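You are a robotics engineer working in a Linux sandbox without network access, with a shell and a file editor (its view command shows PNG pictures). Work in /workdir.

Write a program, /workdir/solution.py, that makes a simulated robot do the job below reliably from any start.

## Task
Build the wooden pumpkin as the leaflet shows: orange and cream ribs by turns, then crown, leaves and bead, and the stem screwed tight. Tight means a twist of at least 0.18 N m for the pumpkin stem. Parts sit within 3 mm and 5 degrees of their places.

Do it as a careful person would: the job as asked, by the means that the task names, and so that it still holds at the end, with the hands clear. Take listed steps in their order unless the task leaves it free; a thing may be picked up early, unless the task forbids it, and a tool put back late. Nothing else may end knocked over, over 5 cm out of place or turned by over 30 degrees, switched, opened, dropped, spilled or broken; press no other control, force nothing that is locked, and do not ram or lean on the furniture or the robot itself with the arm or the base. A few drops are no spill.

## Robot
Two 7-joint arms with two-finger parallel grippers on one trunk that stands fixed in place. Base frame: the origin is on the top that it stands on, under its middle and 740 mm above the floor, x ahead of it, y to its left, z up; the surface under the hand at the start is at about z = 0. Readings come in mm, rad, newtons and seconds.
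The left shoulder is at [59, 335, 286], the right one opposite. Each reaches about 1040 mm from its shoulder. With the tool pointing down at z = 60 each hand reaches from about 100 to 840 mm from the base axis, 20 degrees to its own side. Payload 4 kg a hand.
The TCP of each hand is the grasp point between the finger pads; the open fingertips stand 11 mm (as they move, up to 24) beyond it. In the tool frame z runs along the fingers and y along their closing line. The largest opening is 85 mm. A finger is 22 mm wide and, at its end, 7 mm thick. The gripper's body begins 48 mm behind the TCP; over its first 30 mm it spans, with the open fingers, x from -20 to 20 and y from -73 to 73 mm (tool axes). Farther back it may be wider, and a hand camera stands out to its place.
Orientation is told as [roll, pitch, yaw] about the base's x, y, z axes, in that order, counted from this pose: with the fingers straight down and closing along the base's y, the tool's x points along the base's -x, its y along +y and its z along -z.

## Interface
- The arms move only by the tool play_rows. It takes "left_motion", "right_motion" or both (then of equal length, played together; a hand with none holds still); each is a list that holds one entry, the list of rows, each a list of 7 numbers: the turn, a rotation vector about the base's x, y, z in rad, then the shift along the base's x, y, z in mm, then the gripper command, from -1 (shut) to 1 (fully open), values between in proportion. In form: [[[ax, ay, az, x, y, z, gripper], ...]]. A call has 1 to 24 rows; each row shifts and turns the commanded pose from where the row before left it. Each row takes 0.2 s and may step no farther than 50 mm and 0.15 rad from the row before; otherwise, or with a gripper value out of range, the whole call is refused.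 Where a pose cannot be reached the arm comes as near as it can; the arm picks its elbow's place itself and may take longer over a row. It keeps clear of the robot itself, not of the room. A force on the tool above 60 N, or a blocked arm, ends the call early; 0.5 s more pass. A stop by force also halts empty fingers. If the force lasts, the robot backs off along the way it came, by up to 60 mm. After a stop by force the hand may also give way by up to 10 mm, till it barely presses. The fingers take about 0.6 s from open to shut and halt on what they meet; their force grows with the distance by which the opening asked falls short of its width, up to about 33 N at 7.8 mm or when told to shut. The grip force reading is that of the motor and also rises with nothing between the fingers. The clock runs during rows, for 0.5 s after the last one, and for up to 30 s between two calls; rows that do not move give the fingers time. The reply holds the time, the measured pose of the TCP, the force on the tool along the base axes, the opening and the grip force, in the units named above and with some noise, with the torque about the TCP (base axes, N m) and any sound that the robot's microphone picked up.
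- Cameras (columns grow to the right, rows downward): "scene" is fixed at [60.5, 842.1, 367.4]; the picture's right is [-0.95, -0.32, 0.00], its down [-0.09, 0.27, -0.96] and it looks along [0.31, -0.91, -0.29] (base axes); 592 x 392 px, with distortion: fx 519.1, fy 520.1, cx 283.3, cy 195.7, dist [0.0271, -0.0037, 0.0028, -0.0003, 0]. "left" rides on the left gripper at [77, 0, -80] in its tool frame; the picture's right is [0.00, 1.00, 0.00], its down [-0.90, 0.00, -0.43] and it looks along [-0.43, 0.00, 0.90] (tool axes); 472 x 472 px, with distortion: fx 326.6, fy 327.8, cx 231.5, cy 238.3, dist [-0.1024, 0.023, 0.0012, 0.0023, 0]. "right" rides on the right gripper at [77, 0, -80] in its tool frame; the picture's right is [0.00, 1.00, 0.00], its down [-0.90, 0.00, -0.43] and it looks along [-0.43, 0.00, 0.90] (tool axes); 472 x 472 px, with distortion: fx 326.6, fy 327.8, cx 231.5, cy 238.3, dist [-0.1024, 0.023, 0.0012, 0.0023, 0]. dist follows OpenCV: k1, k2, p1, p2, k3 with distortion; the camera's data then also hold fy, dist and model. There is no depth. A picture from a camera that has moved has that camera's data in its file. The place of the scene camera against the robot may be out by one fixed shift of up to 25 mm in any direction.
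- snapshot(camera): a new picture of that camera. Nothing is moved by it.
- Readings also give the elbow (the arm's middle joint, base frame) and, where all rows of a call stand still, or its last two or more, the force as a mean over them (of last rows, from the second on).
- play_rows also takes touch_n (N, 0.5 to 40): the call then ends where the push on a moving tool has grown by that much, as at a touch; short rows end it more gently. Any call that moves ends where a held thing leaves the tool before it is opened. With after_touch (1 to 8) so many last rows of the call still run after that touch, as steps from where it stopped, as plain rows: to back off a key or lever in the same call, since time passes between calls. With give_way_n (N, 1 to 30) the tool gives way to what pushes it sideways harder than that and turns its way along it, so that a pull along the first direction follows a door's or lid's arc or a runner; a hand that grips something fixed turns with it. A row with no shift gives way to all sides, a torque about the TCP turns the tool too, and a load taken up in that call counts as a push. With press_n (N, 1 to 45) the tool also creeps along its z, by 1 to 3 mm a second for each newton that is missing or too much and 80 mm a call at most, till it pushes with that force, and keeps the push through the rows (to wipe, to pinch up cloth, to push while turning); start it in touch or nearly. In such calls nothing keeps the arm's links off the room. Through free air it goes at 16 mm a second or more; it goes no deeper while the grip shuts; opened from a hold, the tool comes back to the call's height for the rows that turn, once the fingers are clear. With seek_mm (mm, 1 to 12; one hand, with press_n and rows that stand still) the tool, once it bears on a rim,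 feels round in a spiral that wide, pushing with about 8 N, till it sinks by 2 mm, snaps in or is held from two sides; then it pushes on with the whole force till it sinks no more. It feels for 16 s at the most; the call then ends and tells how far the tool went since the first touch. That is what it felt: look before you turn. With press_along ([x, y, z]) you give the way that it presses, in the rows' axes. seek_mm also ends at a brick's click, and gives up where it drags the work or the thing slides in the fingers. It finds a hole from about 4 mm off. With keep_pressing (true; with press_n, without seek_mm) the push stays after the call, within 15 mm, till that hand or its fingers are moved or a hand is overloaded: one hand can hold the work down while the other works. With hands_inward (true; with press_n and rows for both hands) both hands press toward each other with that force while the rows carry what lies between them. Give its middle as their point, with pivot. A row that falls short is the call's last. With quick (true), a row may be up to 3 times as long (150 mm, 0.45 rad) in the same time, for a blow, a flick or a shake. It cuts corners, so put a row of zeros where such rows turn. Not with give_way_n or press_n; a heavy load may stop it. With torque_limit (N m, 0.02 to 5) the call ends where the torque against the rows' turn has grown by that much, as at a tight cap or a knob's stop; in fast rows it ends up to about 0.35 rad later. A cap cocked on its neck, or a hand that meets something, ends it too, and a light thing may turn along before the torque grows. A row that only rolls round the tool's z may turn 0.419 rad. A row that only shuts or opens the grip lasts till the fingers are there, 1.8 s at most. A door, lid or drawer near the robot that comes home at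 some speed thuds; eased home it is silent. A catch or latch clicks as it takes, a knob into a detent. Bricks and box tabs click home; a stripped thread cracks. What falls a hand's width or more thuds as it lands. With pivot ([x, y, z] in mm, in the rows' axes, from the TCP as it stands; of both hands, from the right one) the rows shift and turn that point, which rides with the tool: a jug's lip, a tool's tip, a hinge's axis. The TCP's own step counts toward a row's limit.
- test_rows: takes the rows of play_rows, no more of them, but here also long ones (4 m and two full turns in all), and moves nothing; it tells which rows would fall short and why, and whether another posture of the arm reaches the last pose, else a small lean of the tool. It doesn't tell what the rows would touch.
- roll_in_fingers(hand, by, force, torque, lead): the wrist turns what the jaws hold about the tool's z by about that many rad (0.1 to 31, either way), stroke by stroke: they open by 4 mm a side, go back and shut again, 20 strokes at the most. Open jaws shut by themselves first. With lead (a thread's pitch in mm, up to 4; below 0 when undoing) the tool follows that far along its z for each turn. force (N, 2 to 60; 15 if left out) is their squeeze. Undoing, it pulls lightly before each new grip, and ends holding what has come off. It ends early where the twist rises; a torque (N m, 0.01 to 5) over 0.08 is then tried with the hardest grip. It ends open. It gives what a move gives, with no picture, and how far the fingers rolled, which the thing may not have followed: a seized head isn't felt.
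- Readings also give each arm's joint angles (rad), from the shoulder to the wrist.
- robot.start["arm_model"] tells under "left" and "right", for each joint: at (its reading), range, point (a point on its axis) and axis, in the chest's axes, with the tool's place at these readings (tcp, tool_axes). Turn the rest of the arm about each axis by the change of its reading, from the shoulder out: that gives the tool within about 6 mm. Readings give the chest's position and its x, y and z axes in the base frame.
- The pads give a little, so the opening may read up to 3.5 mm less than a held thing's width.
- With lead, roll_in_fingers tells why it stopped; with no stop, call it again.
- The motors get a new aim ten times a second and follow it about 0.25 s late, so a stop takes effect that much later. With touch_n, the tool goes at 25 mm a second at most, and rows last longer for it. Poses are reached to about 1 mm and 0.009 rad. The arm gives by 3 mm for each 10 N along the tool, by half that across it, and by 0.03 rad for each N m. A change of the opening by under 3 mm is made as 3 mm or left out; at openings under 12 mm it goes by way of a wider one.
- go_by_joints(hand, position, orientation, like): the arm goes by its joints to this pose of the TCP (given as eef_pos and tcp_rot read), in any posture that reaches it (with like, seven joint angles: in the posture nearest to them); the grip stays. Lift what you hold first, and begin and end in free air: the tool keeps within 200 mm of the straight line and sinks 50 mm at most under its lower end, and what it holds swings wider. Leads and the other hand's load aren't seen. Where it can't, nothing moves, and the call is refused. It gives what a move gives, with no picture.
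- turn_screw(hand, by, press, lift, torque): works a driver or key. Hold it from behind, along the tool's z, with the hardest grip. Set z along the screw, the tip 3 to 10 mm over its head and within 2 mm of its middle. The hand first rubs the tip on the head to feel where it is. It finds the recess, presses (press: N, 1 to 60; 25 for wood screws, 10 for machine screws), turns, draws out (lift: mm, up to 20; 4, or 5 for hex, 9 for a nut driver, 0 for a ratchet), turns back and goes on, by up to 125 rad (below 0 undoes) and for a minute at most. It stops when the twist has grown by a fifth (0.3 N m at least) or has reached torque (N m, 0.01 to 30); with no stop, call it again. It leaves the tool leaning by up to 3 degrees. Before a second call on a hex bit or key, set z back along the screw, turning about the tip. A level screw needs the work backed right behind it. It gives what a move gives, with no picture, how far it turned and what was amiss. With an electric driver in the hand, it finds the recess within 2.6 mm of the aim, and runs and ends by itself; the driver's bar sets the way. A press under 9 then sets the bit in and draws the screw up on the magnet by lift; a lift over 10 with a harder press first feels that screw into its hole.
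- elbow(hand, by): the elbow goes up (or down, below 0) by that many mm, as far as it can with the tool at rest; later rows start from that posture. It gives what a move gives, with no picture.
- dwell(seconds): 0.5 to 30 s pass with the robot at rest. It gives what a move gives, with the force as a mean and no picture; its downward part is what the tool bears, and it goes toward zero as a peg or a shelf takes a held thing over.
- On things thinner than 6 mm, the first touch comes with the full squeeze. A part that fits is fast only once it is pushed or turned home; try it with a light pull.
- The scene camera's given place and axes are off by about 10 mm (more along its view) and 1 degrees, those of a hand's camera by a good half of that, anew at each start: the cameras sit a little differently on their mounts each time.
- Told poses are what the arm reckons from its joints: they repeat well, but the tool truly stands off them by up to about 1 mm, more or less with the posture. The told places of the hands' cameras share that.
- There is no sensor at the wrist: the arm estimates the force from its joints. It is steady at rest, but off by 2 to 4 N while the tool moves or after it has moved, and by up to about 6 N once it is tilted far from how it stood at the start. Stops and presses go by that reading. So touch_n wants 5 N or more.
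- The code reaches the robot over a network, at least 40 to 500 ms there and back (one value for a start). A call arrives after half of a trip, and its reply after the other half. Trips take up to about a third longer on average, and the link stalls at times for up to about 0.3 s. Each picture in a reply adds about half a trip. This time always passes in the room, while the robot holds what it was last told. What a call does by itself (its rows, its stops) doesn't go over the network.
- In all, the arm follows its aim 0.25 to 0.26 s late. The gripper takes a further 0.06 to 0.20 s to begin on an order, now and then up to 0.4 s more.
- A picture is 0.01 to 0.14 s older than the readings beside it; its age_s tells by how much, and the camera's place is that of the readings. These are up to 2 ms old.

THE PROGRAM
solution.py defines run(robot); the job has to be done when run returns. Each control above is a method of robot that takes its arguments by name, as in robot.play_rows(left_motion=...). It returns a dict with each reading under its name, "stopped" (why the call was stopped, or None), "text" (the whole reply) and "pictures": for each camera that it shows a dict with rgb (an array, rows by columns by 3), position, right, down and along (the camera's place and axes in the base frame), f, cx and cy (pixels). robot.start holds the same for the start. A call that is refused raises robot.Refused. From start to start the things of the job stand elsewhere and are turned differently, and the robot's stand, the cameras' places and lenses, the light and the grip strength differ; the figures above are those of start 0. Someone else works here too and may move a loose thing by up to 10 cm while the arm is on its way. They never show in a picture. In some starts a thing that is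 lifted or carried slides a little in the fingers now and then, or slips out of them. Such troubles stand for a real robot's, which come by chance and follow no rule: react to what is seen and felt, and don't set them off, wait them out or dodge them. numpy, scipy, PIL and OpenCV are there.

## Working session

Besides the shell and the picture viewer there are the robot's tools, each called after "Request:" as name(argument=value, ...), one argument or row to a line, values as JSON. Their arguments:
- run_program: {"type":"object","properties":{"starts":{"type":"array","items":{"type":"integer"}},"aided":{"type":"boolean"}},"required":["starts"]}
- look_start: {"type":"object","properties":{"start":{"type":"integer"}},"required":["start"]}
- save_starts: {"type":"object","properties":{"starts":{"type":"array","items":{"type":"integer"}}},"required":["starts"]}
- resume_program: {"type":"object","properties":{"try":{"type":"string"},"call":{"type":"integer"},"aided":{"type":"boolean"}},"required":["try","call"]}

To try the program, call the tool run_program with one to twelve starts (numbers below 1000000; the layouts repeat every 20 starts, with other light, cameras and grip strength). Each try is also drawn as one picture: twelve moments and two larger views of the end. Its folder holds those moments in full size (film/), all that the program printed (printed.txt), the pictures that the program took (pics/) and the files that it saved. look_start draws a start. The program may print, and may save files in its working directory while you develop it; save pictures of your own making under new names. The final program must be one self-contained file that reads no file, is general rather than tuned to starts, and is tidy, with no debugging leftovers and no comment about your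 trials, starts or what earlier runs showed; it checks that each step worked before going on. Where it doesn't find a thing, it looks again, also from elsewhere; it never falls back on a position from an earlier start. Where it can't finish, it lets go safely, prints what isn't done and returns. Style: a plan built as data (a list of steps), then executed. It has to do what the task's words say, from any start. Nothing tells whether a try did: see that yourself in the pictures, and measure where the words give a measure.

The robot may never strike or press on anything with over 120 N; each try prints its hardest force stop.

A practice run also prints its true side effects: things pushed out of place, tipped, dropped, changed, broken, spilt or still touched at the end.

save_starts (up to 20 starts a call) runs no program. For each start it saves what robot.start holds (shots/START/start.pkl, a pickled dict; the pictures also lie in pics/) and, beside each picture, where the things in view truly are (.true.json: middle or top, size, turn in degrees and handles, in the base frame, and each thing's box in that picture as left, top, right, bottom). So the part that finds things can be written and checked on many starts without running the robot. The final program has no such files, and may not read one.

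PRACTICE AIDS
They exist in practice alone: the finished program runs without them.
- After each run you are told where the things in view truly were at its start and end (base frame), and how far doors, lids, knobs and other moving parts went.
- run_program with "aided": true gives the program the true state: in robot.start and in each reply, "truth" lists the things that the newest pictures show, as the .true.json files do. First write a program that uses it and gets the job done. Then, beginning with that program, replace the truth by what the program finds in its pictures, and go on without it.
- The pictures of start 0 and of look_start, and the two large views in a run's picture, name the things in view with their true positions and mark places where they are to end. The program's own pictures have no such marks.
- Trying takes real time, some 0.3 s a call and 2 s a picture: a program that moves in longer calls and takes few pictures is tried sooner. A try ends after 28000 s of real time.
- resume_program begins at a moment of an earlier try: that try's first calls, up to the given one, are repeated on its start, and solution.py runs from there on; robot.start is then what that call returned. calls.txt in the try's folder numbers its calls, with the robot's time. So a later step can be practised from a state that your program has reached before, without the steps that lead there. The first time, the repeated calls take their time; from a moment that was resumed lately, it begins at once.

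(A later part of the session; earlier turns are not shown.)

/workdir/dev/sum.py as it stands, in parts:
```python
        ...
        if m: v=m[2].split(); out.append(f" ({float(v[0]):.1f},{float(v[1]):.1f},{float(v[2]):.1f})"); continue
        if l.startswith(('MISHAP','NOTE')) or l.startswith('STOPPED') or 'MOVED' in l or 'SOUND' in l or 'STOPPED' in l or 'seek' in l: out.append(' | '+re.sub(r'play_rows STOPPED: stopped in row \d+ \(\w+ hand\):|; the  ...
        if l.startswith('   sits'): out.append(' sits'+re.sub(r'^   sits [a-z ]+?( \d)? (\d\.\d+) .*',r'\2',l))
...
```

View /tmp/bad.png

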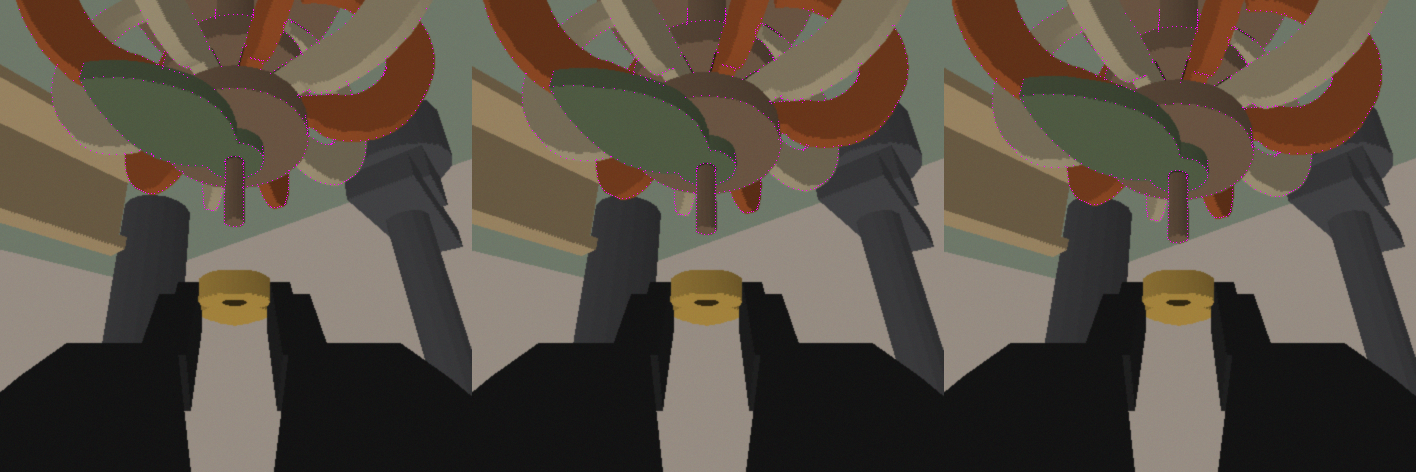

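Request:
run_program(
  starts=[240,241,242,243,246,247,248,253,254,255,256,259],
  aided=true,
)

```text
start 240: the program ran to its end; ended at 1748 s after 835 calls; force stops 0; side effects: none; picture: runs/030_start240/film.png
truly, at the start (base frame, mm): pumpkin base middle [251.0, -18.0, 92.0], turned 150.0 degrees; orange rib middle [216.0, 282.0, 69.0], turned -90.0 degrees; orange rib middle [258.0, 282.0, 69.0], turned -90.0 degrees; orange rib middle [300.0, 282.0, 69.0], turned -90.0 degrees; orange rib middle [342.0, 282.0, 69.0], turned -90.0 degrees; orange rib middle [384.0, 282.0, 69.0], turned -90.0 degrees; cream rib middle [216.0, -183.0, 69.0], turned 90.0 degrees; cream rib middle [258.0, -183.0, 69.0], turned 90.0 degrees; cream rib middle [300.0, -183.0, 69.0], turned 90.0 degrees; cream rib middle [342.0, -183.0, 69.0], turned 90.0 degrees; cream rib middle [384.0, -183.0, 69.0], turned 90.0 degrees; crown disc middle [521.0, 295.0, 6.0], turned -165.0 degrees; large leaf middle [394.0, 387.0, 4.0], turned -164.0 degrees; small leaf middle [345.0, -400.0, 4.0], turned -70.0 degrees; wooden bead middle [262.0, -276.0, 7.0], turned -12.0 degrees; pumpkin stem middle [400.0, -477.0, 12.0], turned -122.0 degrees
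truly, at the end (base frame, mm): pumpkin base middle [251.0, -18.0, 92.0], turned 150.0 degrees; orange rib middle [194.0, -24.0, 79.0], turned -174.0 degrees; orange rib middle [292.0, 21.0, 79.0], turned 44.0 degrees; orange rib middle [299.0, -47.0, 79.0], turned -33.0 degrees; orange rib middle [227.0, 34.0, 79.0], turned 114.0 degrees; orange rib middle [239.0, -74.0, 79.0], turned -102.0 degrees; cream rib middle [208.0, -56.0, 79.0], turned -138.0 degrees; cream rib middle [274.0, -70.0, 79.0], turned -66.0 degrees; cream rib middle [201.0, 11.0, 79.0], turned 150.0 degrees; cream rib middle [307.0, -11.0, 79.0], turned 9.0 degrees; crown disc middle [283.0, -2.0, 146.0], turned 135.0 degrees; large leaf middle [394.0, 387.0, 4.0], turned -164.0 degrees; small leaf middle [345.0, -400.0, 4.0], turned -70.0 degrees; wooden bead middle [262.0, -276.0, 7.0], turned -12.0 degrees; pumpkin stem middle [400.0, -477.0, 12.0], turned -122.0 degrees
Stopped: the crown is not to be found.
Not done: bring crown, bring large leaf, straighten large leaf, bring small leaf, straighten small leaf, bring bead, bring stem, tighten stem

start 241: the program ran to its end; ended at 2253 s after 1091 calls; force stops 1, the hardest at 60 N; side effects: none; picture: runs/030_start241/film.png
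truly, at the start (base frame, mm): pumpkin base middle [180.0, 53.0, 92.0], turned -30.0 degrees; orange rib middle [216.0, 282.0, 69.0], turned -90.0 degrees; orange rib middle [258.0, 282.0, 69.0], turned -90.0 degrees; orange rib middle [300.0, 282.0, 69.0], turned -90.0 degrees; orange rib middle [342.0, 282.0, 69.0], turned -90.0 degrees; orange rib middle [384.0, 282.0, 69.0], turned -90.0 degrees; cream rib middle [216.0, -183.0, 69.0], turned 90.0 degrees; cream rib middle [258.0, -183.0, 69.0], turned 90.0 degrees; cream rib middle [300.0, -183.0, 69.0], turned 90.0 degrees; cream rib middle [342.0, -183.0, 69.0], turned 90.0 degrees; cream rib middle [384.0, -183.0, 69.0], turned 90.0 degrees; crown disc middle [102.0, 429.0, 6.0], turned 179.0 degrees; large leaf middle [350.0, 590.0, 4.0], turned 121.0 degrees; leaflet middle [616.0, 31.0, 133.0], turned -103.0 degrees
truly, at the end (base frame, mm): pumpkin base middle [181.0, 53.0, 92.0], turned -31.0 degrees; orange rib middle [237.0, 58.0, 79.0], turned 5.0 degrees; orange rib middle [203.0, 0.0, 79.0], turned -67.0 degrees; orange rib middle [138.0, 15.0, 79.0], turned -139.0 degrees; orange rib middle [132.0, 82.0, 79.0], turned 149.0 degrees; orange rib middle [193.0, 108.0, 79.0], turned 77.0 degrees; cream rib middle [158.0, 105.0, 79.0], turned 114.0 degrees; cream rib middle [168.0, -3.0, 79.0], turned -103.0 degrees; cream rib middle [224.0, 90.0, 79.0], turned 41.0 degrees; cream rib middle [124.0, 47.0, 79.0], turned -175.0 degrees; cream rib middle [229.0, 24.0, 79.0], turned -31.0 degrees; crown disc middle [180.0, 52.0, 140.0], turned 61.0 degrees; large leaf middle [191.0, 76.0, 150.0], turned 66.0 degrees; small leaf middle [163.0, 47.0, 158.0], turned -162.0 degrees; wooden bead middle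 [180.0, 52.0, 169.0], turned 73.0 degrees; pumpkin stem middle [180.0, 53.0, 198.0], turned 124.0 degrees

start 242: the program ran to its end; ended at 900 s after 429 calls; force stops 0; side effects: none; picture: runs/030_start242/film.png
truly, at the start (base frame, mm): pumpkin base middle [358.0, 114.0, 92.0], turned 7.0 degrees; orange rib middle [216.0, 282.0, 69.0], turned -90.0 degrees; orange rib middle [258.0, 282.0, 69.0], turned -90.0 degrees; orange rib middle [300.0, 282.0, 69.0], turned -90.0 degrees; orange rib middle [342.0, 282.0, 69.0], turned -90.0 degrees; orange rib middle [384.0, 282.0, 69.0], turned -90.0 degrees; cream rib middle [216.0, -183.0, 69.0], turned 90.0 degrees; cream rib middle [258.0, -183.0, 69.0], turned 90.0 degrees; cream rib middle [300.0, -183.0, 69.0], turned 90.0 degrees; cream rib middle [342.0, -183.0, 69.0], turned 90.0 degrees; cream rib middle [384.0, -183.0, 69.0], turned 90.0 degrees; crown disc middle [113.0, 138.0, 6.0], turned -140.0 degrees; large leaf middle [386.0, 417.0, 4.0], turned -120.0 degrees; small leaf middle [224.0, -383.0, 4.0], turned 34.0 degrees; wooden bead middle [241.0, -306.0, 7.0], turned 165.0 degrees; pumpkin stem middle [407.0, -345.0, 12.0], turned 85.0 degrees
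truly, at the end (base frame, mm): pumpkin base middle [358.0, 114.0, 92.0], turned 7.0 degrees; orange rib middle [316.0, 76.0, 79.0], turned -137.0 degrees; orange rib middle [234.0, 478.0, 3.0], turned -130.0 degrees; orange rib middle [300.0, 282.0, 69.0], turned -90.0 degrees; orange rib middle [342.0, 282.0, 69.0], turned -90.0 degrees; orange rib middle [386.0, 283.0, 69.0], turned -84.0 degrees; cream rib middle [216.0, -183.0, 69.0], turned 90.0 degrees; cream rib middle [258.0, -183.0, 69.0], turned 90.0 degrees; cream rib middle [300.0, -183.0, 69.0], turned 90.0 degrees; cream rib middle [342.0, -183.0, 69.0], turned 90.0 degrees; cream rib middle [384.0, -183.0, 69.0], turned 90.0 degrees; crown disc middle [113.0, 138.0, 6.0], turned -140.0 degrees; small leaf middle [224.0, -383.0, 4.0], turned 34.0 degrees; wooden bead middle [241.0, -306.0, 7.0], turned 165.0 degrees; pumpkin stem middle [407.0, -345.0, 12.0], turned 85.0 degrees
Stopped: the orange rib 2 is not where it was.
Not done: bring orange rib 2, bring orange rib 3, bring orange rib 4, bring orange rib 5, bring cream rib 1, bring cream rib 2, bring cream rib 3, bring cream rib 4, bring cream rib 5, bring crown, bring large leaf, straighten large leaf, bring small leaf, straighten small leaf, bring bead, bring stem, tighten stem

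start 243: the program ran to its end; ended at 3281 s after 1435 calls; force stops 0; side effects: none; picture: runs/030_start243/film.png
truly, at the start (base frame, mm): pumpkin base middle [202.0, -50.0, 92.0], turned -49.0 degrees; orange rib middle [216.0, 182.0, 69.0], turned -90.0 degrees; orange rib middle [258.0, 182.0, 69.0], turned -90.0 degrees; orange rib middle [300.0, 182.0, 69.0], turned -90.0 degrees; orange rib middle [342.0, 182.0, 69.0], turned -90.0 degrees; orange rib middle [384.0, 182.0, 69.0], turned -90.0 degrees; cream rib middle [216.0, -283.0, 69.0], turned 90.0 degrees; cream rib middle [258.0, -283.0, 69.0], turned 90.0 degrees; cream rib middle [300.0, -283.0, 69.0], turned 90.0 degrees; cream rib middle [342.0, -283.0, 69.0], turned 90.0 degrees; cream rib middle [384.0, -283.0, 69.0], turned 90.0 degrees; crown disc middle [107.0, 114.0, 6.0], turned -72.0 degrees; small leaf middle [120.0, -552.0, 4.0], turned 29.0 degrees; wooden bead middle [306.0, -422.0, 7.0], turned -71.0 degrees; pumpkin stem middle [283.0, -555.0, 12.0], turned 156.0 degrees; leaflet middle [568.0, 45.0, 133.0], turned -86.0 degrees
truly, at the end (base frame, mm): pumpkin base middle [241.0, -38.0, 92.0], turned -50.0 degrees; orange rib middle [294.0, -17.0, 79.0], turned 20.0 degrees; orange rib middle [211.0, -86.0, 79.0], turned -122.0 degrees; orange rib middle [277.0, -82.0, 79.0], turned -52.0 degrees; orange rib middle [236.0, 19.0, 79.0], turned 96.0 degrees; cream rib middle [245.0, -95.0, 79.0], turned -85.0 degrees; cream rib middle [204.0, 6.0, 79.0], turned 130.0 degrees; cream rib middle [188.0, -60.0, 79.0], turned -158.0 degrees; cream rib middle [271.0, 11.0, 79.0], turned 59.0 degrees; cream rib middle [296.0, -50.0, 79.0], turned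 -11.0 degrees; crown disc middle [241.0, -38.0, 140.0], turned -67.0 degrees; large leaf middle [223.0, -58.0, 150.0], turned -132.0 degrees; small leaf middle [259.0, -38.0, 157.0], turned -1.0 degrees; pumpkin stem middle [283.0, -555.0, 12.0], turned 156.0 degrees
Stopped: the bead is not to be found.
Not done: bring bead, bring stem, tighten stem

start 246: the program ran to its end; ended at 2026 s after 908 calls; force stops 0; side effects: none; picture: runs/030_start246/film.png
truly, at the start (base frame, mm): pumpkin base middle [377.0, -98.0, 92.0], turned -37.0 degrees; orange rib middle [167.0, -134.0, 69.0], turned 0.0 degrees; orange rib middle [167.0, -92.0, 69.0], turned 0.0 degrees; orange rib middle [167.0, -50.0, 69.0], turned 0.0 degrees; orange rib middle [167.0, -8.0, 69.0], turned 0.0 degrees; orange rib middle [167.0, 34.0, 69.0], turned 0.0 degrees; cream rib middle [633.0, -134.0, 69.0], turned 180.0 degrees; cream rib middle [633.0, -92.0, 69.0], turned -180.0 degrees; cream rib middle [633.0, -50.0, 69.0], turned -180.0 degrees; cream rib middle [633.0, -8.0, 69.0], turned -180.0 degrees; cream rib middle [633.0, 34.0, 69.0], turned -180.0 degrees; crown disc middle [109.0, 168.0, 6.0], turned 111.0 degrees; large leaf middle [1.0, -114.0, 4.0], turned -166.0 degrees; small leaf middle [813.0, -240.0, 4.0], turned 142.0 degrees; wooden bead middle [757.0, 72.0, 7.0], turned -78.0 degrees; pumpkin stem middle [892.0, -31.0, 12.0], turned -38.0 degrees
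truly, at the end (base frame, mm): pumpkin base middle [376.0, -96.0, 92.0], turned -40.0 degrees; orange rib middle [333.0, -60.0, 79.0], turned 140.0 degrees; orange rib middle [390.0, -152.0, 79.0], turned -76.0 degrees; orange rib middle [433.0, -101.0, 79.0], turned -4.0 degrees; orange rib middle [398.0, -44.0, 79.0], turned 68.0 degrees; orange rib middle [328.0, -126.0, 79.0], turned -148.0 degrees; cream rib middle [355.0, -149.0, 79.0], turned -112.0 degrees; cream rib middle [420.0, -133.0, 79.0], turned -40.0 degrees; cream rib middle [425.0, -67.0, 79.0], turned 32.0 degrees; cream rib middle [319.0, -92.0, 79.0], turned 176.0 degrees; cream rib middle [363.0, -41.0, 79.0], turned 104.0 degrees; crown disc middle [377.0, -97.0, 140.0], turned 57.0 degrees; large leaf middle [391.0, -75.0, 150.0], turned 58.0 degrees; small leaf middle [358.0, -99.0, 158.0], turned -174.0 degrees; wooden bead middle [376.0, -97.0, 169.0], turned -179.0 degrees; pumpkin stem middle [376.0, -97.0, 198.0], turned -17.0 degrees

start 247: the program ran to its end; ended at 3223 s after 1404 calls; force stops 0; side effects: none; picture: runs/030_start247/film.png
truly, at the start (base frame, mm): pumpkin base middle [258.0, -360.0, 92.0], turned 146.0 degrees; orange rib middle [165.0, -142.0, 69.0], turned -45.0 degrees; orange rib middle [195.0, -113.0, 69.0], turned -45.0 degrees; orange rib middle [224.0, -83.0, 69.0], turned -45.0 degrees; orange rib middle [254.0, -53.0, 69.0], turned -45.0 degrees; orange rib middle [284.0, -24.0, 69.0], turned -45.0 degrees; cream rib middle [494.0, -471.0, 69.0], turned 135.0 degrees; cream rib middle [524.0, -442.0, 69.0], turned 135.0 degrees; cream rib middle [553.0, -412.0, 69.0], turned 135.0 degrees; cream rib middle [583.0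, -382.0, 69.0], turned 135.0 degrees; cream rib middle [613.0, -352.0, 69.0], turned 135.0 degrees; crown disc middle [-50.0, -176.0, 6.0], turned 94.0 degrees; large leaf middle [149.0, 162.0, 4.0], turned 19.0 degrees; small leaf middle [481.0, -678.0, 4.0], turned -79.0 degrees; wooden bead middle [718.0, -542.0, 7.0], turned 45.0 degrees; pumpkin stem middle [773.0, -450.0, 12.0], turned 158.0 degrees
truly, at the end (base frame, mm): pumpkin base middle [261.0, -358.0, 92.0], turned 139.0 degrees; orange rib middle [310.0, -329.0, 79.0], turned 31.0 degrees; orange rib middle [304.0, -396.0, 79.0], turned -41.0 degrees; orange rib middle [238.0, -411.0, 79.0], turned -114.0 degrees; orange rib middle [248.0, -303.0, 79.0], turned 102.0 degrees; orange rib middle [204.0, -353.0, 79.0], turned 175.0 degrees; cream rib middle [218.0, -321.0, 79.0], turned 138.0 degrees; cream rib middle [212.0, -387.0, 79.0], turned -149.0 degrees; cream rib middle [274.0, -414.0, 79.0], turned -77.0 degrees; cream rib middle [318.0, -363.0, 79.0], turned -5.0 degrees; cream rib middle [283.0, -306.0, 79.0], turned 67.0 degrees; crown disc middle [261.0, -359.0, 140.0], turned 56.0 degrees; large leaf middle [286.0, -350.0, 150.0], turned 20.0 degrees; small leaf middle [246.0, -349.0, 158.0], turned 149.0 degrees; wooden bead middle [261.0, -358.0, 169.0], turned 86.0 degrees; pumpkin stem middle [261.0, -358.0, 198.0], turned -49.0 degrees

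start 248: the program ran to its end; ended at 2947 s after 1519 calls; force stops 0; side effects: none; picture: runs/030_start248/film.png
truly, at the start (base frame, mm): pumpkin base middle [251.0, 271.0, 92.0], turned -45.0 degrees; orange rib middle [216.0, 533.0, 69.0], turned -90.0 degrees; orange rib middle [258.0, 533.0, 69.0], turned -90.0 degrees; orange rib middle [300.0, 533.0, 69.0], turned -90.0 degrees; orange rib middle [342.0, 533.0, 69.0], turned -90.0 degrees; orange rib middle [384.0, 533.0, 69.0], turned -90.0 degrees; cream rib middle [216.0, 67.0, 69.0], turned 90.0 degrees; cream rib middle [258.0, 67.0, 69.0], turned 90.0 degrees; cream rib middle [300.0, 67.0, 69.0], turned 90.0 degrees; cream rib middle [342.0, 67.0, 69.0], turned 90.0 degrees; cream rib middle [384.0, 67.0, 69.0], turned 90.0 degrees; crown disc middle [70.0, 555.0, 6.0], turned 81.0 degrees; large leaf middle [360.0, 689.0, 4.0], turned 160.0 degrees; small leaf middle [271.0, -147.0, 4.0], turned -136.0 degrees; wooden bead middle [309.0, -73.0, 7.0], turned 87.0 degrees; pumpkin stem middle [476.0, -162.0, 12.0], turned -108.0 degrees
truly, at the end (base frame, mm): pumpkin base middle [251.0, 272.0, 92.0], turned -50.0 degrees; orange rib middle [255.0, 215.0, 79.0], turned -86.0 degrees; orange rib middle [379.0, 262.0, 40.0], turned 2.0 degrees; orange rib middle [281.0, 320.0, 79.0], turned 58.0 degrees; orange rib middle [198.0, 250.0, 79.0], turned -157.0 degrees; orange rib middle [214.0, 315.0, 79.0], turned 130.0 degrees; cream rib middle [196.0, 285.0, 79.0], turned 167.0 degrees; cream rib middle [247.0, 328.0, 79.0], turned 94.0 degrees; cream rib middle [221.0, 223.0, 79.0], turned -121.0 degrees; cream rib middle [304.0, 293.0, 79.0], turned 23.0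 degrees; cream rib middle [288.0, 228.0, 79.0], turned -49.0 degrees; crown disc middle [251.0, 271.0, 140.0], turned -33.0 degrees; large leaf middle [275.0, 261.0, 150.0], turned -23.0 degrees; small leaf middle [246.0, 289.0, 158.0], turned 107.0 degrees; wooden bead middle [251.0, 271.0, 169.0], turned -158.0 degrees; pumpkin stem middle [251.0, 272.0, 198.0], turned -159.0 degrees

start 253: the program ran to its end; ended at 2212 s after 1103 calls; force stops 0; side effects: none; picture: runs/030_start253/film.png
truly, at the start (base frame, mm): pumpkin base middle [333.0, 344.0, 92.0], turned -54.0 degrees; orange rib middle [216.0, 532.0, 69.0], turned -90.0 degrees; orange rib middle [258.0, 532.0, 69.0], turned -90.0 degrees; orange rib middle [300.0, 532.0, 69.0], turned -90.0 degrees; orange rib middle [342.0, 532.0, 69.0], turned -90.0 degrees; orange rib middle [384.0, 532.0, 69.0], turned -90.0 degrees; cream rib middle [216.0, 67.0, 69.0], turned 90.0 degrees; cream rib middle [258.0, 67.0, 69.0], turned 90.0 degrees; cream rib middle [300.0, 67.0, 69.0], turned 90.0 degrees; cream rib middle [342.0, 67.0, 69.0], turned 90.0 degrees; cream rib middle [384.0, 67.0, 69.0], turned 90.0 degrees; crown disc middle [168.0, 713.0, 6.0], turned -146.0 degrees; large leaf middle [344.0, 667.0, 4.0], turned -123.0 degrees; small leaf middle [211.0, -125.0, 4.0], turned -99.0 degrees; wooden bead middle [279.0, -69.0, 7.0], turned 43.0 degrees; pumpkin stem middle [372.0, -192.0, 12.0], turned 152.0 degrees
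truly, at the end (base frame, mm): pumpkin base middle [332.0, 302.0, 92.0], turned -57.0 degrees; orange rib middle [387.0, 316.0, 79.0], turned 15.0 degrees; orange rib middle [363.0, 254.0, 79.0], turned -57.0 degrees; orange rib middle [296.0, 258.0, 79.0], turned -129.0 degrees; orange rib middle [336.0, 358.0, 79.0], turned 87.0 degrees; orange rib middle [279.0, 322.0, 79.0], turned 159.0 degrees; cream rib middle [301.0, 349.0, 79.0], turned 123.0 degrees; cream rib middle [368.0, 346.0, 79.0], turned 51.0 degrees; cream rib middle [329.0, 245.0, 79.0], turned -93.0 degrees; cream rib middle [277.0, 287.0, 79.0], turned -165.0 degrees; cream rib middle [385.0, 281.0, 79.0], turned -21.0 degrees; crown disc middle [332.0, 301.0, 140.0], turned 4.0 degrees; large leaf middle [359.0, 303.0, 150.0], turned 3.0 degrees; small leaf middle [318.0, 314.0, 158.0], turned 137.0 degrees; wooden bead middle [332.0, 301.0, 169.0], turned 99.0 degrees; pumpkin stem middle [332.0, 302.0, 198.0], turned 53.0 degrees

start 254: the program ran to its end; ended at 1474 s after 552 calls; force stops 0; side effects: pk orange2 on the floor; picture: runs/030_start254/film.png
truly, at the start (base frame, mm): pumpkin base middle [236.0, 42.0, 92.0], turned -177.0 degrees; orange rib middle [216.0, 282.0, 69.0], turned -90.0 degrees; orange rib middle [258.0, 282.0, 69.0], turned -90.0 degrees; orange rib middle [300.0, 282.0, 69.0], turned -90.0 degrees; orange rib middle [342.0, 282.0, 69.0], turned -90.0 degrees; orange rib middle [384.0, 282.0, 69.0], turned -90.0 degrees; cream rib middle [216.0, -183.0, 69.0], turned 90.0 degrees; cream rib middle [258.0, -183.0, 69.0], turned 90.0 degrees; cream rib middle [300.0, -183.0, 69.0], turned 90.0 degrees; cream rib middle [342.0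, -183.0, 69.0], turned 90.0 degrees; cream rib middle [384.0, -183.0, 69.0], turned 90.0 degrees; crown disc middle [317.0, 169.0, 6.0], turned -96.0 degrees; large leaf middle [338.0, 463.0, 4.0], turned 65.0 degrees; small leaf middle [198.0, -289.0, 4.0], turned 25.0 degrees; wooden bead middle [400.0, -327.0, 7.0], turned -114.0 degrees; leaflet middle [578.0, 129.0, 133.0], turned -102.0 degrees
truly, at the end (base frame, mm): pumpkin base middle [236.0, 42.0, 92.0], turned -177.0 degrees; orange rib middle [280.0, 78.0, 79.0], turned 39.0 degrees; orange rib middle [284.0, 11.0, 79.0], turned -33.0 degrees; orange rib middle [342.0, 282.0, 69.0], turned -90.0 degrees; orange rib middle [384.0, 282.0, 69.0], turned -90.0 degrees; cream rib middle [216.0, -183.0, 69.0], turned 90.0 degrees; cream rib middle [258.0, -183.0, 69.0], turned 90.0 degrees; cream rib middle [300.0, -183.0, 69.0], turned 90.0 degrees; cream rib middle [342.0, -183.0, 69.0], turned 90.0 degrees; cream rib middle [384.0, -183.0, 69.0], turned 90.0 degrees; crown disc middle [317.0, 169.0, 6.0], turned -96.0 degrees; large leaf middle [338.0, 463.0, 4.0], turned 65.0 degrees; small leaf middle [198.0, -289.0, 4.0], turned 25.0 degrees; pumpkin stem middle [232.0, -443.0, 12.0], turned 112.0 degrees
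Stopped: the orange rib 3 is not to be found.
Not done: bring orange rib 3, bring orange rib 4, bring orange rib 5, bring cream rib 1, bring cream rib 2, bring cream rib 3, bring cream rib 4, bring cream rib 5, bring crown, bring large leaf, straighten large leaf, bring small leaf, straighten small leaf, bring bead, bring stem, tighten stem

start 255: the program ran to its end; ended at 2916 s after 1332 calls; force stops 0; side effects: none; picture: runs/030_start255/film.png
truly, at the start (base frame, mm): pumpkin base middle [427.0, -320.0, 92.0], turned 30.0 degrees; orange rib middle [165.0, -142.0, 69.0], turned -45.0 degrees; orange rib middle [195.0, -113.0, 69.0], turned -45.0 degrees; orange rib middle [224.0, -83.0, 69.0], turned -45.0 degrees; orange rib middle [254.0, -53.0, 69.0], turned -45.0 degrees; orange rib middle [284.0, -24.0, 69.0], turned -45.0 degrees; cream rib middle [494.0, -471.0, 69.0], turned 135.0 degrees; cream rib middle [524.0, -442.0, 69.0], turned 135.0 degrees; cream rib middle [553.0, -412.0, 69.0], turned 135.0 degrees; cream rib middle [583.0, -382.0, 69.0], turned 135.0 degrees; cream rib middle [613.0, -352.0, 69.0], turned 135.0 degrees; crown disc middle [41.0, -110.0, 6.0], turned 63.0 degrees; small leaf middle [557.0, -623.0, 4.0], turned -121.0 degrees; wooden bead middle [612.0, -561.0, 7.0], turned 67.0 degrees; pumpkin stem middle [767.0, -584.0, 12.0], turned -118.0 degrees; leaflet middle [555.0, 49.0, 133.0], turned -35.0 degrees
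truly, at the end (base frame, mm): pumpkin base middle [427.0, -320.0, 92.0], turned 30.0 degrees; orange rib middle [378.0, -348.0, 79.0], turned -150.0 degrees; orange rib middle [385.0, -282.0, 79.0], turned 138.0 degrees; orange rib middle [451.0, -268.0, 79.0], turned 65.0 degrees; orange rib middle [484.0, -327.0, 79.0], turned -8.0 degrees; orange rib middle [438.0, -376.0, 79.0], turned -80.0 degrees; cream rib middle [371.0, -314.0, 79.0], turned 174.0 degrees; cream rib middle [404.0, -372.0, 79.0], turned -114.0 degrees; cream rib middle [470.0, -358.0, 79.0], turned -41.0 degrees; cream rib middle [477.0, -292.0, 79.0], turned 29.0 degrees; cream rib middle [416.0, -264.0, 79.0], turned 101.0 degrees; crown disc middle [428.0, -320.0, 140.0], turned 45.0 degrees; large leaf middle [429.0, -347.0, 150.0], turned -88.0 degrees; small leaf middle [441.0, -308.0, 157.0], turned 43.0 degrees; wooden bead middle [591.0, -426.0, 117.0], turned 102.0 degrees; pumpkin stem middle [767.0, -584.0, 12.0], turned -118.0 degrees
Stopped: the bead is not to be found.
Not done: bring bead, bring stem, tighten stem

start 256: the program ran to its end; ended at 2995 s after 1352 calls; force stops 0; side effects: none; picture: runs/030_start256/film.png
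truly, at the start (base frame, mm): pumpkin base middle [254.0, 230.0, 92.0], turned 14.0 degrees; orange rib middle [216.0, 533.0, 69.0], turned -90.0 degrees; orange rib middle [258.0, 533.0, 69.0], turned -90.0 degrees; orange rib middle [300.0, 533.0, 69.0], turned -90.0 degrees; orange rib middle [342.0, 533.0, 69.0], turned -90.0 degrees; orange rib middle [384.0, 533.0, 69.0], turned -90.0 degrees; cream rib middle [216.0, 67.0, 69.0], turned 90.0 degrees; cream rib middle [258.0, 67.0, 69.0], turned 90.0 degrees; cream rib middle [300.0, 67.0, 69.0], turned 90.0 degrees; cream rib middle [342.0, 67.0, 69.0], turned 90.0 degrees; cream rib middle [384.0, 67.0, 69.0], turned 90.0 degrees; crown disc middle [92.0, 677.0, 6.0], turned -180.0 degrees; large leaf middle [406.0, 711.0, 4.0], turned 14.0 degrees; small leaf middle [83.0, -178.0, 4.0], turned -8.0 degrees; wooden bead middle [238.0, -48.0, 7.0], turned 161.0 degrees; leaflet middle [617.0, 399.0, 133.0], turned -78.0 degrees
truly, at the end (base frame, mm): pumpkin base middle [259.0, 267.0, 92.0], turned 20.0 degrees; orange rib middle [313.0, 251.0, 79.0], turned -16.0 degrees; orange rib middle [205.0, 249.0, 79.0], turned -161.0 degrees; orange rib middle [260.0, 210.0, 79.0], turned -88.0 degrees; orange rib middle [291.0, 314.0, 79.0], turned 56.0 degrees; orange rib middle [224.0, 312.0, 79.0], turned 127.0 degrees; cream rib middle [204.0, 284.0, 79.0], turned 164.0 degrees; cream rib middle [257.0, 324.0, 79.0], turned 91.0 degrees; cream rib middle [226.0, 220.0, 79.0], turned -125.0 degrees; cream rib middle [293.0, 222.0, 79.0], turned -53.0 degrees; cream rib middle [312.0, 286.0, 79.0], turned 20.0 degrees; crown disc middle [259.0, 267.0, 140.0], turned 180.0 degrees; large leaf middle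 [283.0, 256.0, 150.0], turned -27.0 degrees; small leaf middle [256.0, 286.0, 158.0], turned 101.0 degrees; wooden bead middle [259.0, 267.0, 169.0], turned -4.0 degrees; pumpkin stem middle [259.0, 267.0, 198.0], turned -34.0 degrees

start 259: the program ran to its end; ended at 2857 s after 1490 calls; force stops 0; side effects: none; picture: runs/030_start259/film.png
truly, at the start (base frame, mm): pumpkin base middle [473.0, -16.0, 92.0], turned 165.0 degrees; orange rib middle [167.0, -134.0, 69.0], turned 0.0 degrees; orange rib middle [167.0, -92.0, 69.0], turned 0.0 degrees; orange rib middle [167.0, -50.0, 69.0], turned 0.0 degrees; orange rib middle [167.0, -8.0, 69.0], turned 0.0 degrees; orange rib middle [167.0, 34.0, 69.0], turned 0.0 degrees; cream rib middle [633.0, -134.0, 69.0], turned 180.0 degrees; cream rib middle [633.0, -92.0, 69.0], turned 180.0 degrees; cream rib middle [633.0, -50.0, 69.0], turned 180.0 degrees; cream rib middle [633.0, -8.0, 69.0], turned 180.0 degrees; cream rib middle [633.0, 34.0, 69.0], turned 180.0 degrees; crown disc middle [-84.0, -207.0, 6.0], turned 64.0 degrees; large leaf middle [37.0, -114.0, 4.0], turned 91.0 degrees; small leaf middle [873.0, -139.0, 4.0], turned -162.0 degrees; wooden bead middle [789.0, -82.0, 7.0], turned 126.0 degrees; pumpkin stem middle [783.0, 41.0, 12.0], turned -65.0 degrees
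truly, at the end (base frame, mm): pumpkin base middle [452.0, -51.0, 92.0], turned 165.0 degrees; orange rib middle [421.0, -100.0, 79.0], turned -122.0 degrees; orange rib middle [397.0, -37.0, 79.0], turned 165.0 degrees; orange rib middle [449.0, 5.0, 79.0], turned 93.0 degrees; orange rib middle [505.0, -31.0, 79.0], turned 21.0 degrees; orange rib middle [488.0, -96.0, 79.0], turned -51.0 degrees; cream rib middle [483.0, -4.0, 79.0], turned 57.0 degrees; cream rib middle [507.0, -66.0, 79.0], turned -15.0 degrees; cream rib middle [455.0, -108.0, 79.0], turned -87.0 degrees; cream rib middle [416.0, -7.0, 79.0], turned 129.0 degrees; cream rib middle [399.0, -72.0, 79.0], turned -159.0 degrees; crown disc middle [452.0, -52.0, 140.0], turned 61.0 degrees; large leaf middle [428.0, -40.0, 150.0], turned 154.0 degrees; small leaf middle [456.0, -70.0, 158.0], turned -74.0 degrees; wooden bead middle [452.0, -52.0, 169.0], turned 145.0 degrees; pumpkin stem middle [452.0, -52.0, 198.0], turned -101.0 degrees
```

```bash
cd /workdir; for s in 240 241 242 243 248; do d=runs/030_start$s; echo "== $d"; grep -E "MISHAP|NOTE|STOPPED|SOUND" $d/log.txt | grep -v "torque grew\|it sank" | sed 's/; the commanded.*//; s/ is not where it was//' | cut -c1-130 | tr '\n' '|' | sed 's/  */ /g; s/NOTE //g; s/MISHAP //g; s/SOUND ..heard: //g; s/call //g'; echo; done
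```

```text
== runs/030_start240
 [135] play_rows STOPPED: stopped in row 2 (left hand): the held thing left the tool|Lost('the orange rib 2') 135|DROP orange rib 2 [297.24 76.27 190.96] 170| [171] thud']|Lost('the orange rib 2') 172|DROP orange rib 3 [316.49 219.03 198.55] 235| [236] thud']|Lost('the orange rib 3') 237|DROP orange rib 4 [350.29 80.02 211.61] 319| [320] thud']|Lost('the orange rib 4') 321|DROP cream rib 2 [ 357.64 -101.78 145.5 ] 439|Lost('the cream rib 2') 441|DROP crown [280.28 -2.28 231.61] 604|Lost('the crown') 606|NoWay('the crown is not to be found') 623|NoWay('the crown is not to be found') 693|NoWay('the crown is not to be found') 765|NoWay('the crown is not to be found') 833|STOPPED the crown is not to be found|
== runs/030_start241
DROP orange rib 4 [331.24 235.91 125.34] 186|Lost('the orange rib 4') 188|DROP orange rib 5 [317.9 194.6 155.95] 281|Lost('the orange rib 5') 283|DROP cream rib 3 [233.44 37.6 244.01] 443| [444] thud']|Lost('the cream rib 3') 445|DROP cream rib 4 [193.87 -75.64 230.14] 512| [513] thud, thud']|Lost('the cream rib 4') 514|Lost('the cream rib 4') 535|Lost('the cream rib 4') 559|Lost('the cream rib 4') 580|drag cream rib 4 right grasp 4.53 [60.62 35. 0. ] 592| [601] play_rows STOPPED: stopped in row 1 (right hand): the force on the tool passed its limit at 60 N (the readings are from a|DROP crown [322.23 163.36 273.58] 741| [742] thud']|Lost('the crown') 743|DROP large leaf [418.59 155.08 207.07] 792| [793] thud']|Lost('the large leaf') 794|DROP small leaf [ 374.28 -319.14 121.19] 839| [840] thud']|Lost('the small leaf') 841|DROP bead [ 468.2 -180.08 193.32] 889| [890] thud']|Lost('the bead') 891|DROP stem [ 429.33 -457.89 50.04] 938|Lost('the stem') 940|Lost('the stem') 1002|
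== runs/030_start242
DROP orange rib 2 [335.75 192.05 220.9 ] 138| [139] thud, thud']|Lost('the orange rib 2') 140|Lost('the orange rib 2') 161|Lost('the orange rib 2') 181| [199] play_rows STOPPED: stopped in row 1 (left hand): the held thing left the tool|Lost('the orange rib 2') 201|Lost('the orange rib 2') 240|Lost('the orange rib 2') 261|Lost('the orange rib 2') 282|drag orange rib 2 left grasp 5.38 [ 24.75 -24.75 0. ] 294|Lost('the orange rib 2') 324|Lost('the orange rib 2') 344|Lost('the orange rib 2') 364|drag orange rib 2 left grasp 5.33 [33.81 -9.06 0. ] 376|Lost('the orange rib 2') 407|Lost('the orange rib 2') 428|STOPPED the orange rib 2|
== runs/030_start243
DROP orange rib 4 [334.27 16.99 184.83] 194| [195] thud']|Lost('the orange rib 4') 196|DROP orange rib 5 [296.27 70.16 197.82] 277| [278] thud']|Lost('the orange rib 5') 279|DROP cream rib 3 [223.98 -33.34 246.24] 396|Lost('the cream rib 3') 398|drag cream rib 3 right grasp 9.9 [-33.81 -9.06 0. ] 411|drag cream rib 3 right grasp 11.67 [-33.81 -9.06 0. ] 439|Lost('the cream rib 3') 473|drag cream rib 3 right grasp 11.37 [30.31 17.5 0. ] 494|drag cream rib 3 right press 14.53 [-9.06 33.81 0. ] 519|Lost('the cream rib 3') 523|drag cream rib 3 right press 14.43 [-17.5 30.31 0. ] 538|shift base left [40.57 10.87 0. ] 615|Lost('the cream rib 3') 635|DROP cream rib 5 [ 215.05 -248.02 122.46] 765|Lost('the cream rib 5') 767|DROP crown [240.58 50.3 255.05] 839| [840] thud']|Lost('the crown') 841|DROP large leaf [306.7 114.54 263.84] 894| [895] thud']|Lost('the large leaf') 896|DROP small leaf [277.22 -65.06 238.05] 947| [948] thud']|Lost('the small leaf') 949|NoWay('the small leaf is not to be found') 1017|NoWay('the small leaf is not to be found') 1086|drag small leaf right press 7.31 [ 49.5 -49.5 0. ] 1097|DROP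 bead [ 353.01 -287.49 255.31] 1174| [1175] thud']|Lost('the bead') 1176|NoWay('the bead is not to be found') 1241|NoWay('the bead is not to be found') 1305|NoWay('the bead is not to be found') 1367|NoWay('the bead is not to be found') 1434|STOPPED the bead is not to be found|
== runs/030_start248
DROP orange rib 1 [231.11 487.01 162.71] 118| [119] thud']|Lost('the orange rib 1') 120|DROP orange rib 4 [346.49 454.9 156.52] 231|Lost('the orange rib 4') 233| [295] play_rows STOPPED: stopped in row 9 (left hand): the held thing left the tool|Lost('the orange rib 5') 295| [296] thud']|Failed('the orange rib 5 was not taken over') 325| [330] play_rows STOPPED: stopped in row 15 (left hand): the held thing left the tool|Lost('the orange rib 5') 330| [356] play_rows STOPPED: stopped in row 8 (left hand): the held thing left the tool| [356] thud']|Lost('the orange rib 5') 356| [381] play_rows STOPPED: stopped in row 12 (left hand): the held thing left the tool| [381] thud']|Lost('the orange rib 5') 381|DROP cream rib 4 [383.73 192.23 251.14] 537| [538] thud']|Lost('the cream rib 4') 539| [566] thud, thud, thud']|Lost('the cream rib 4') 566| [567] play_rows STOPPED: stopped in row 1 (left hand): the held thing left the tool| [656] play_rows STOPPED: stopped in row 10 (left hand): the held thing left the tool| [656] thud']|Lost('the crown') 656|Lost('the crown') 694|DROP large leaf [421.96 374.96 226.07] 711| [712] thud']|Lost('the large leaf') 713|Failed('the large leaf does not go in') 838|put aside large leaf 838|Failed('the large leaf does not go in') 959|put aside large leaf 959|Failed('the large leaf does not go in') 1085|put aside large leaf 1085|Failed('the large leaf does not go in') 1210|put aside large leaf 1210|DROP small leaf [331.52 229.35 227.43] 1256| [1257] thud']|Lost('the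 small leaf') 1258|Lost('the bead') 1300|DROP bead [319.2 180.38 219.5 ] 1322| [1323] thud']|Lost('the bead') 1324|DROP stem [ 415.85 -268.68 91.83] 1373|Lost('the stem') 1375|
```

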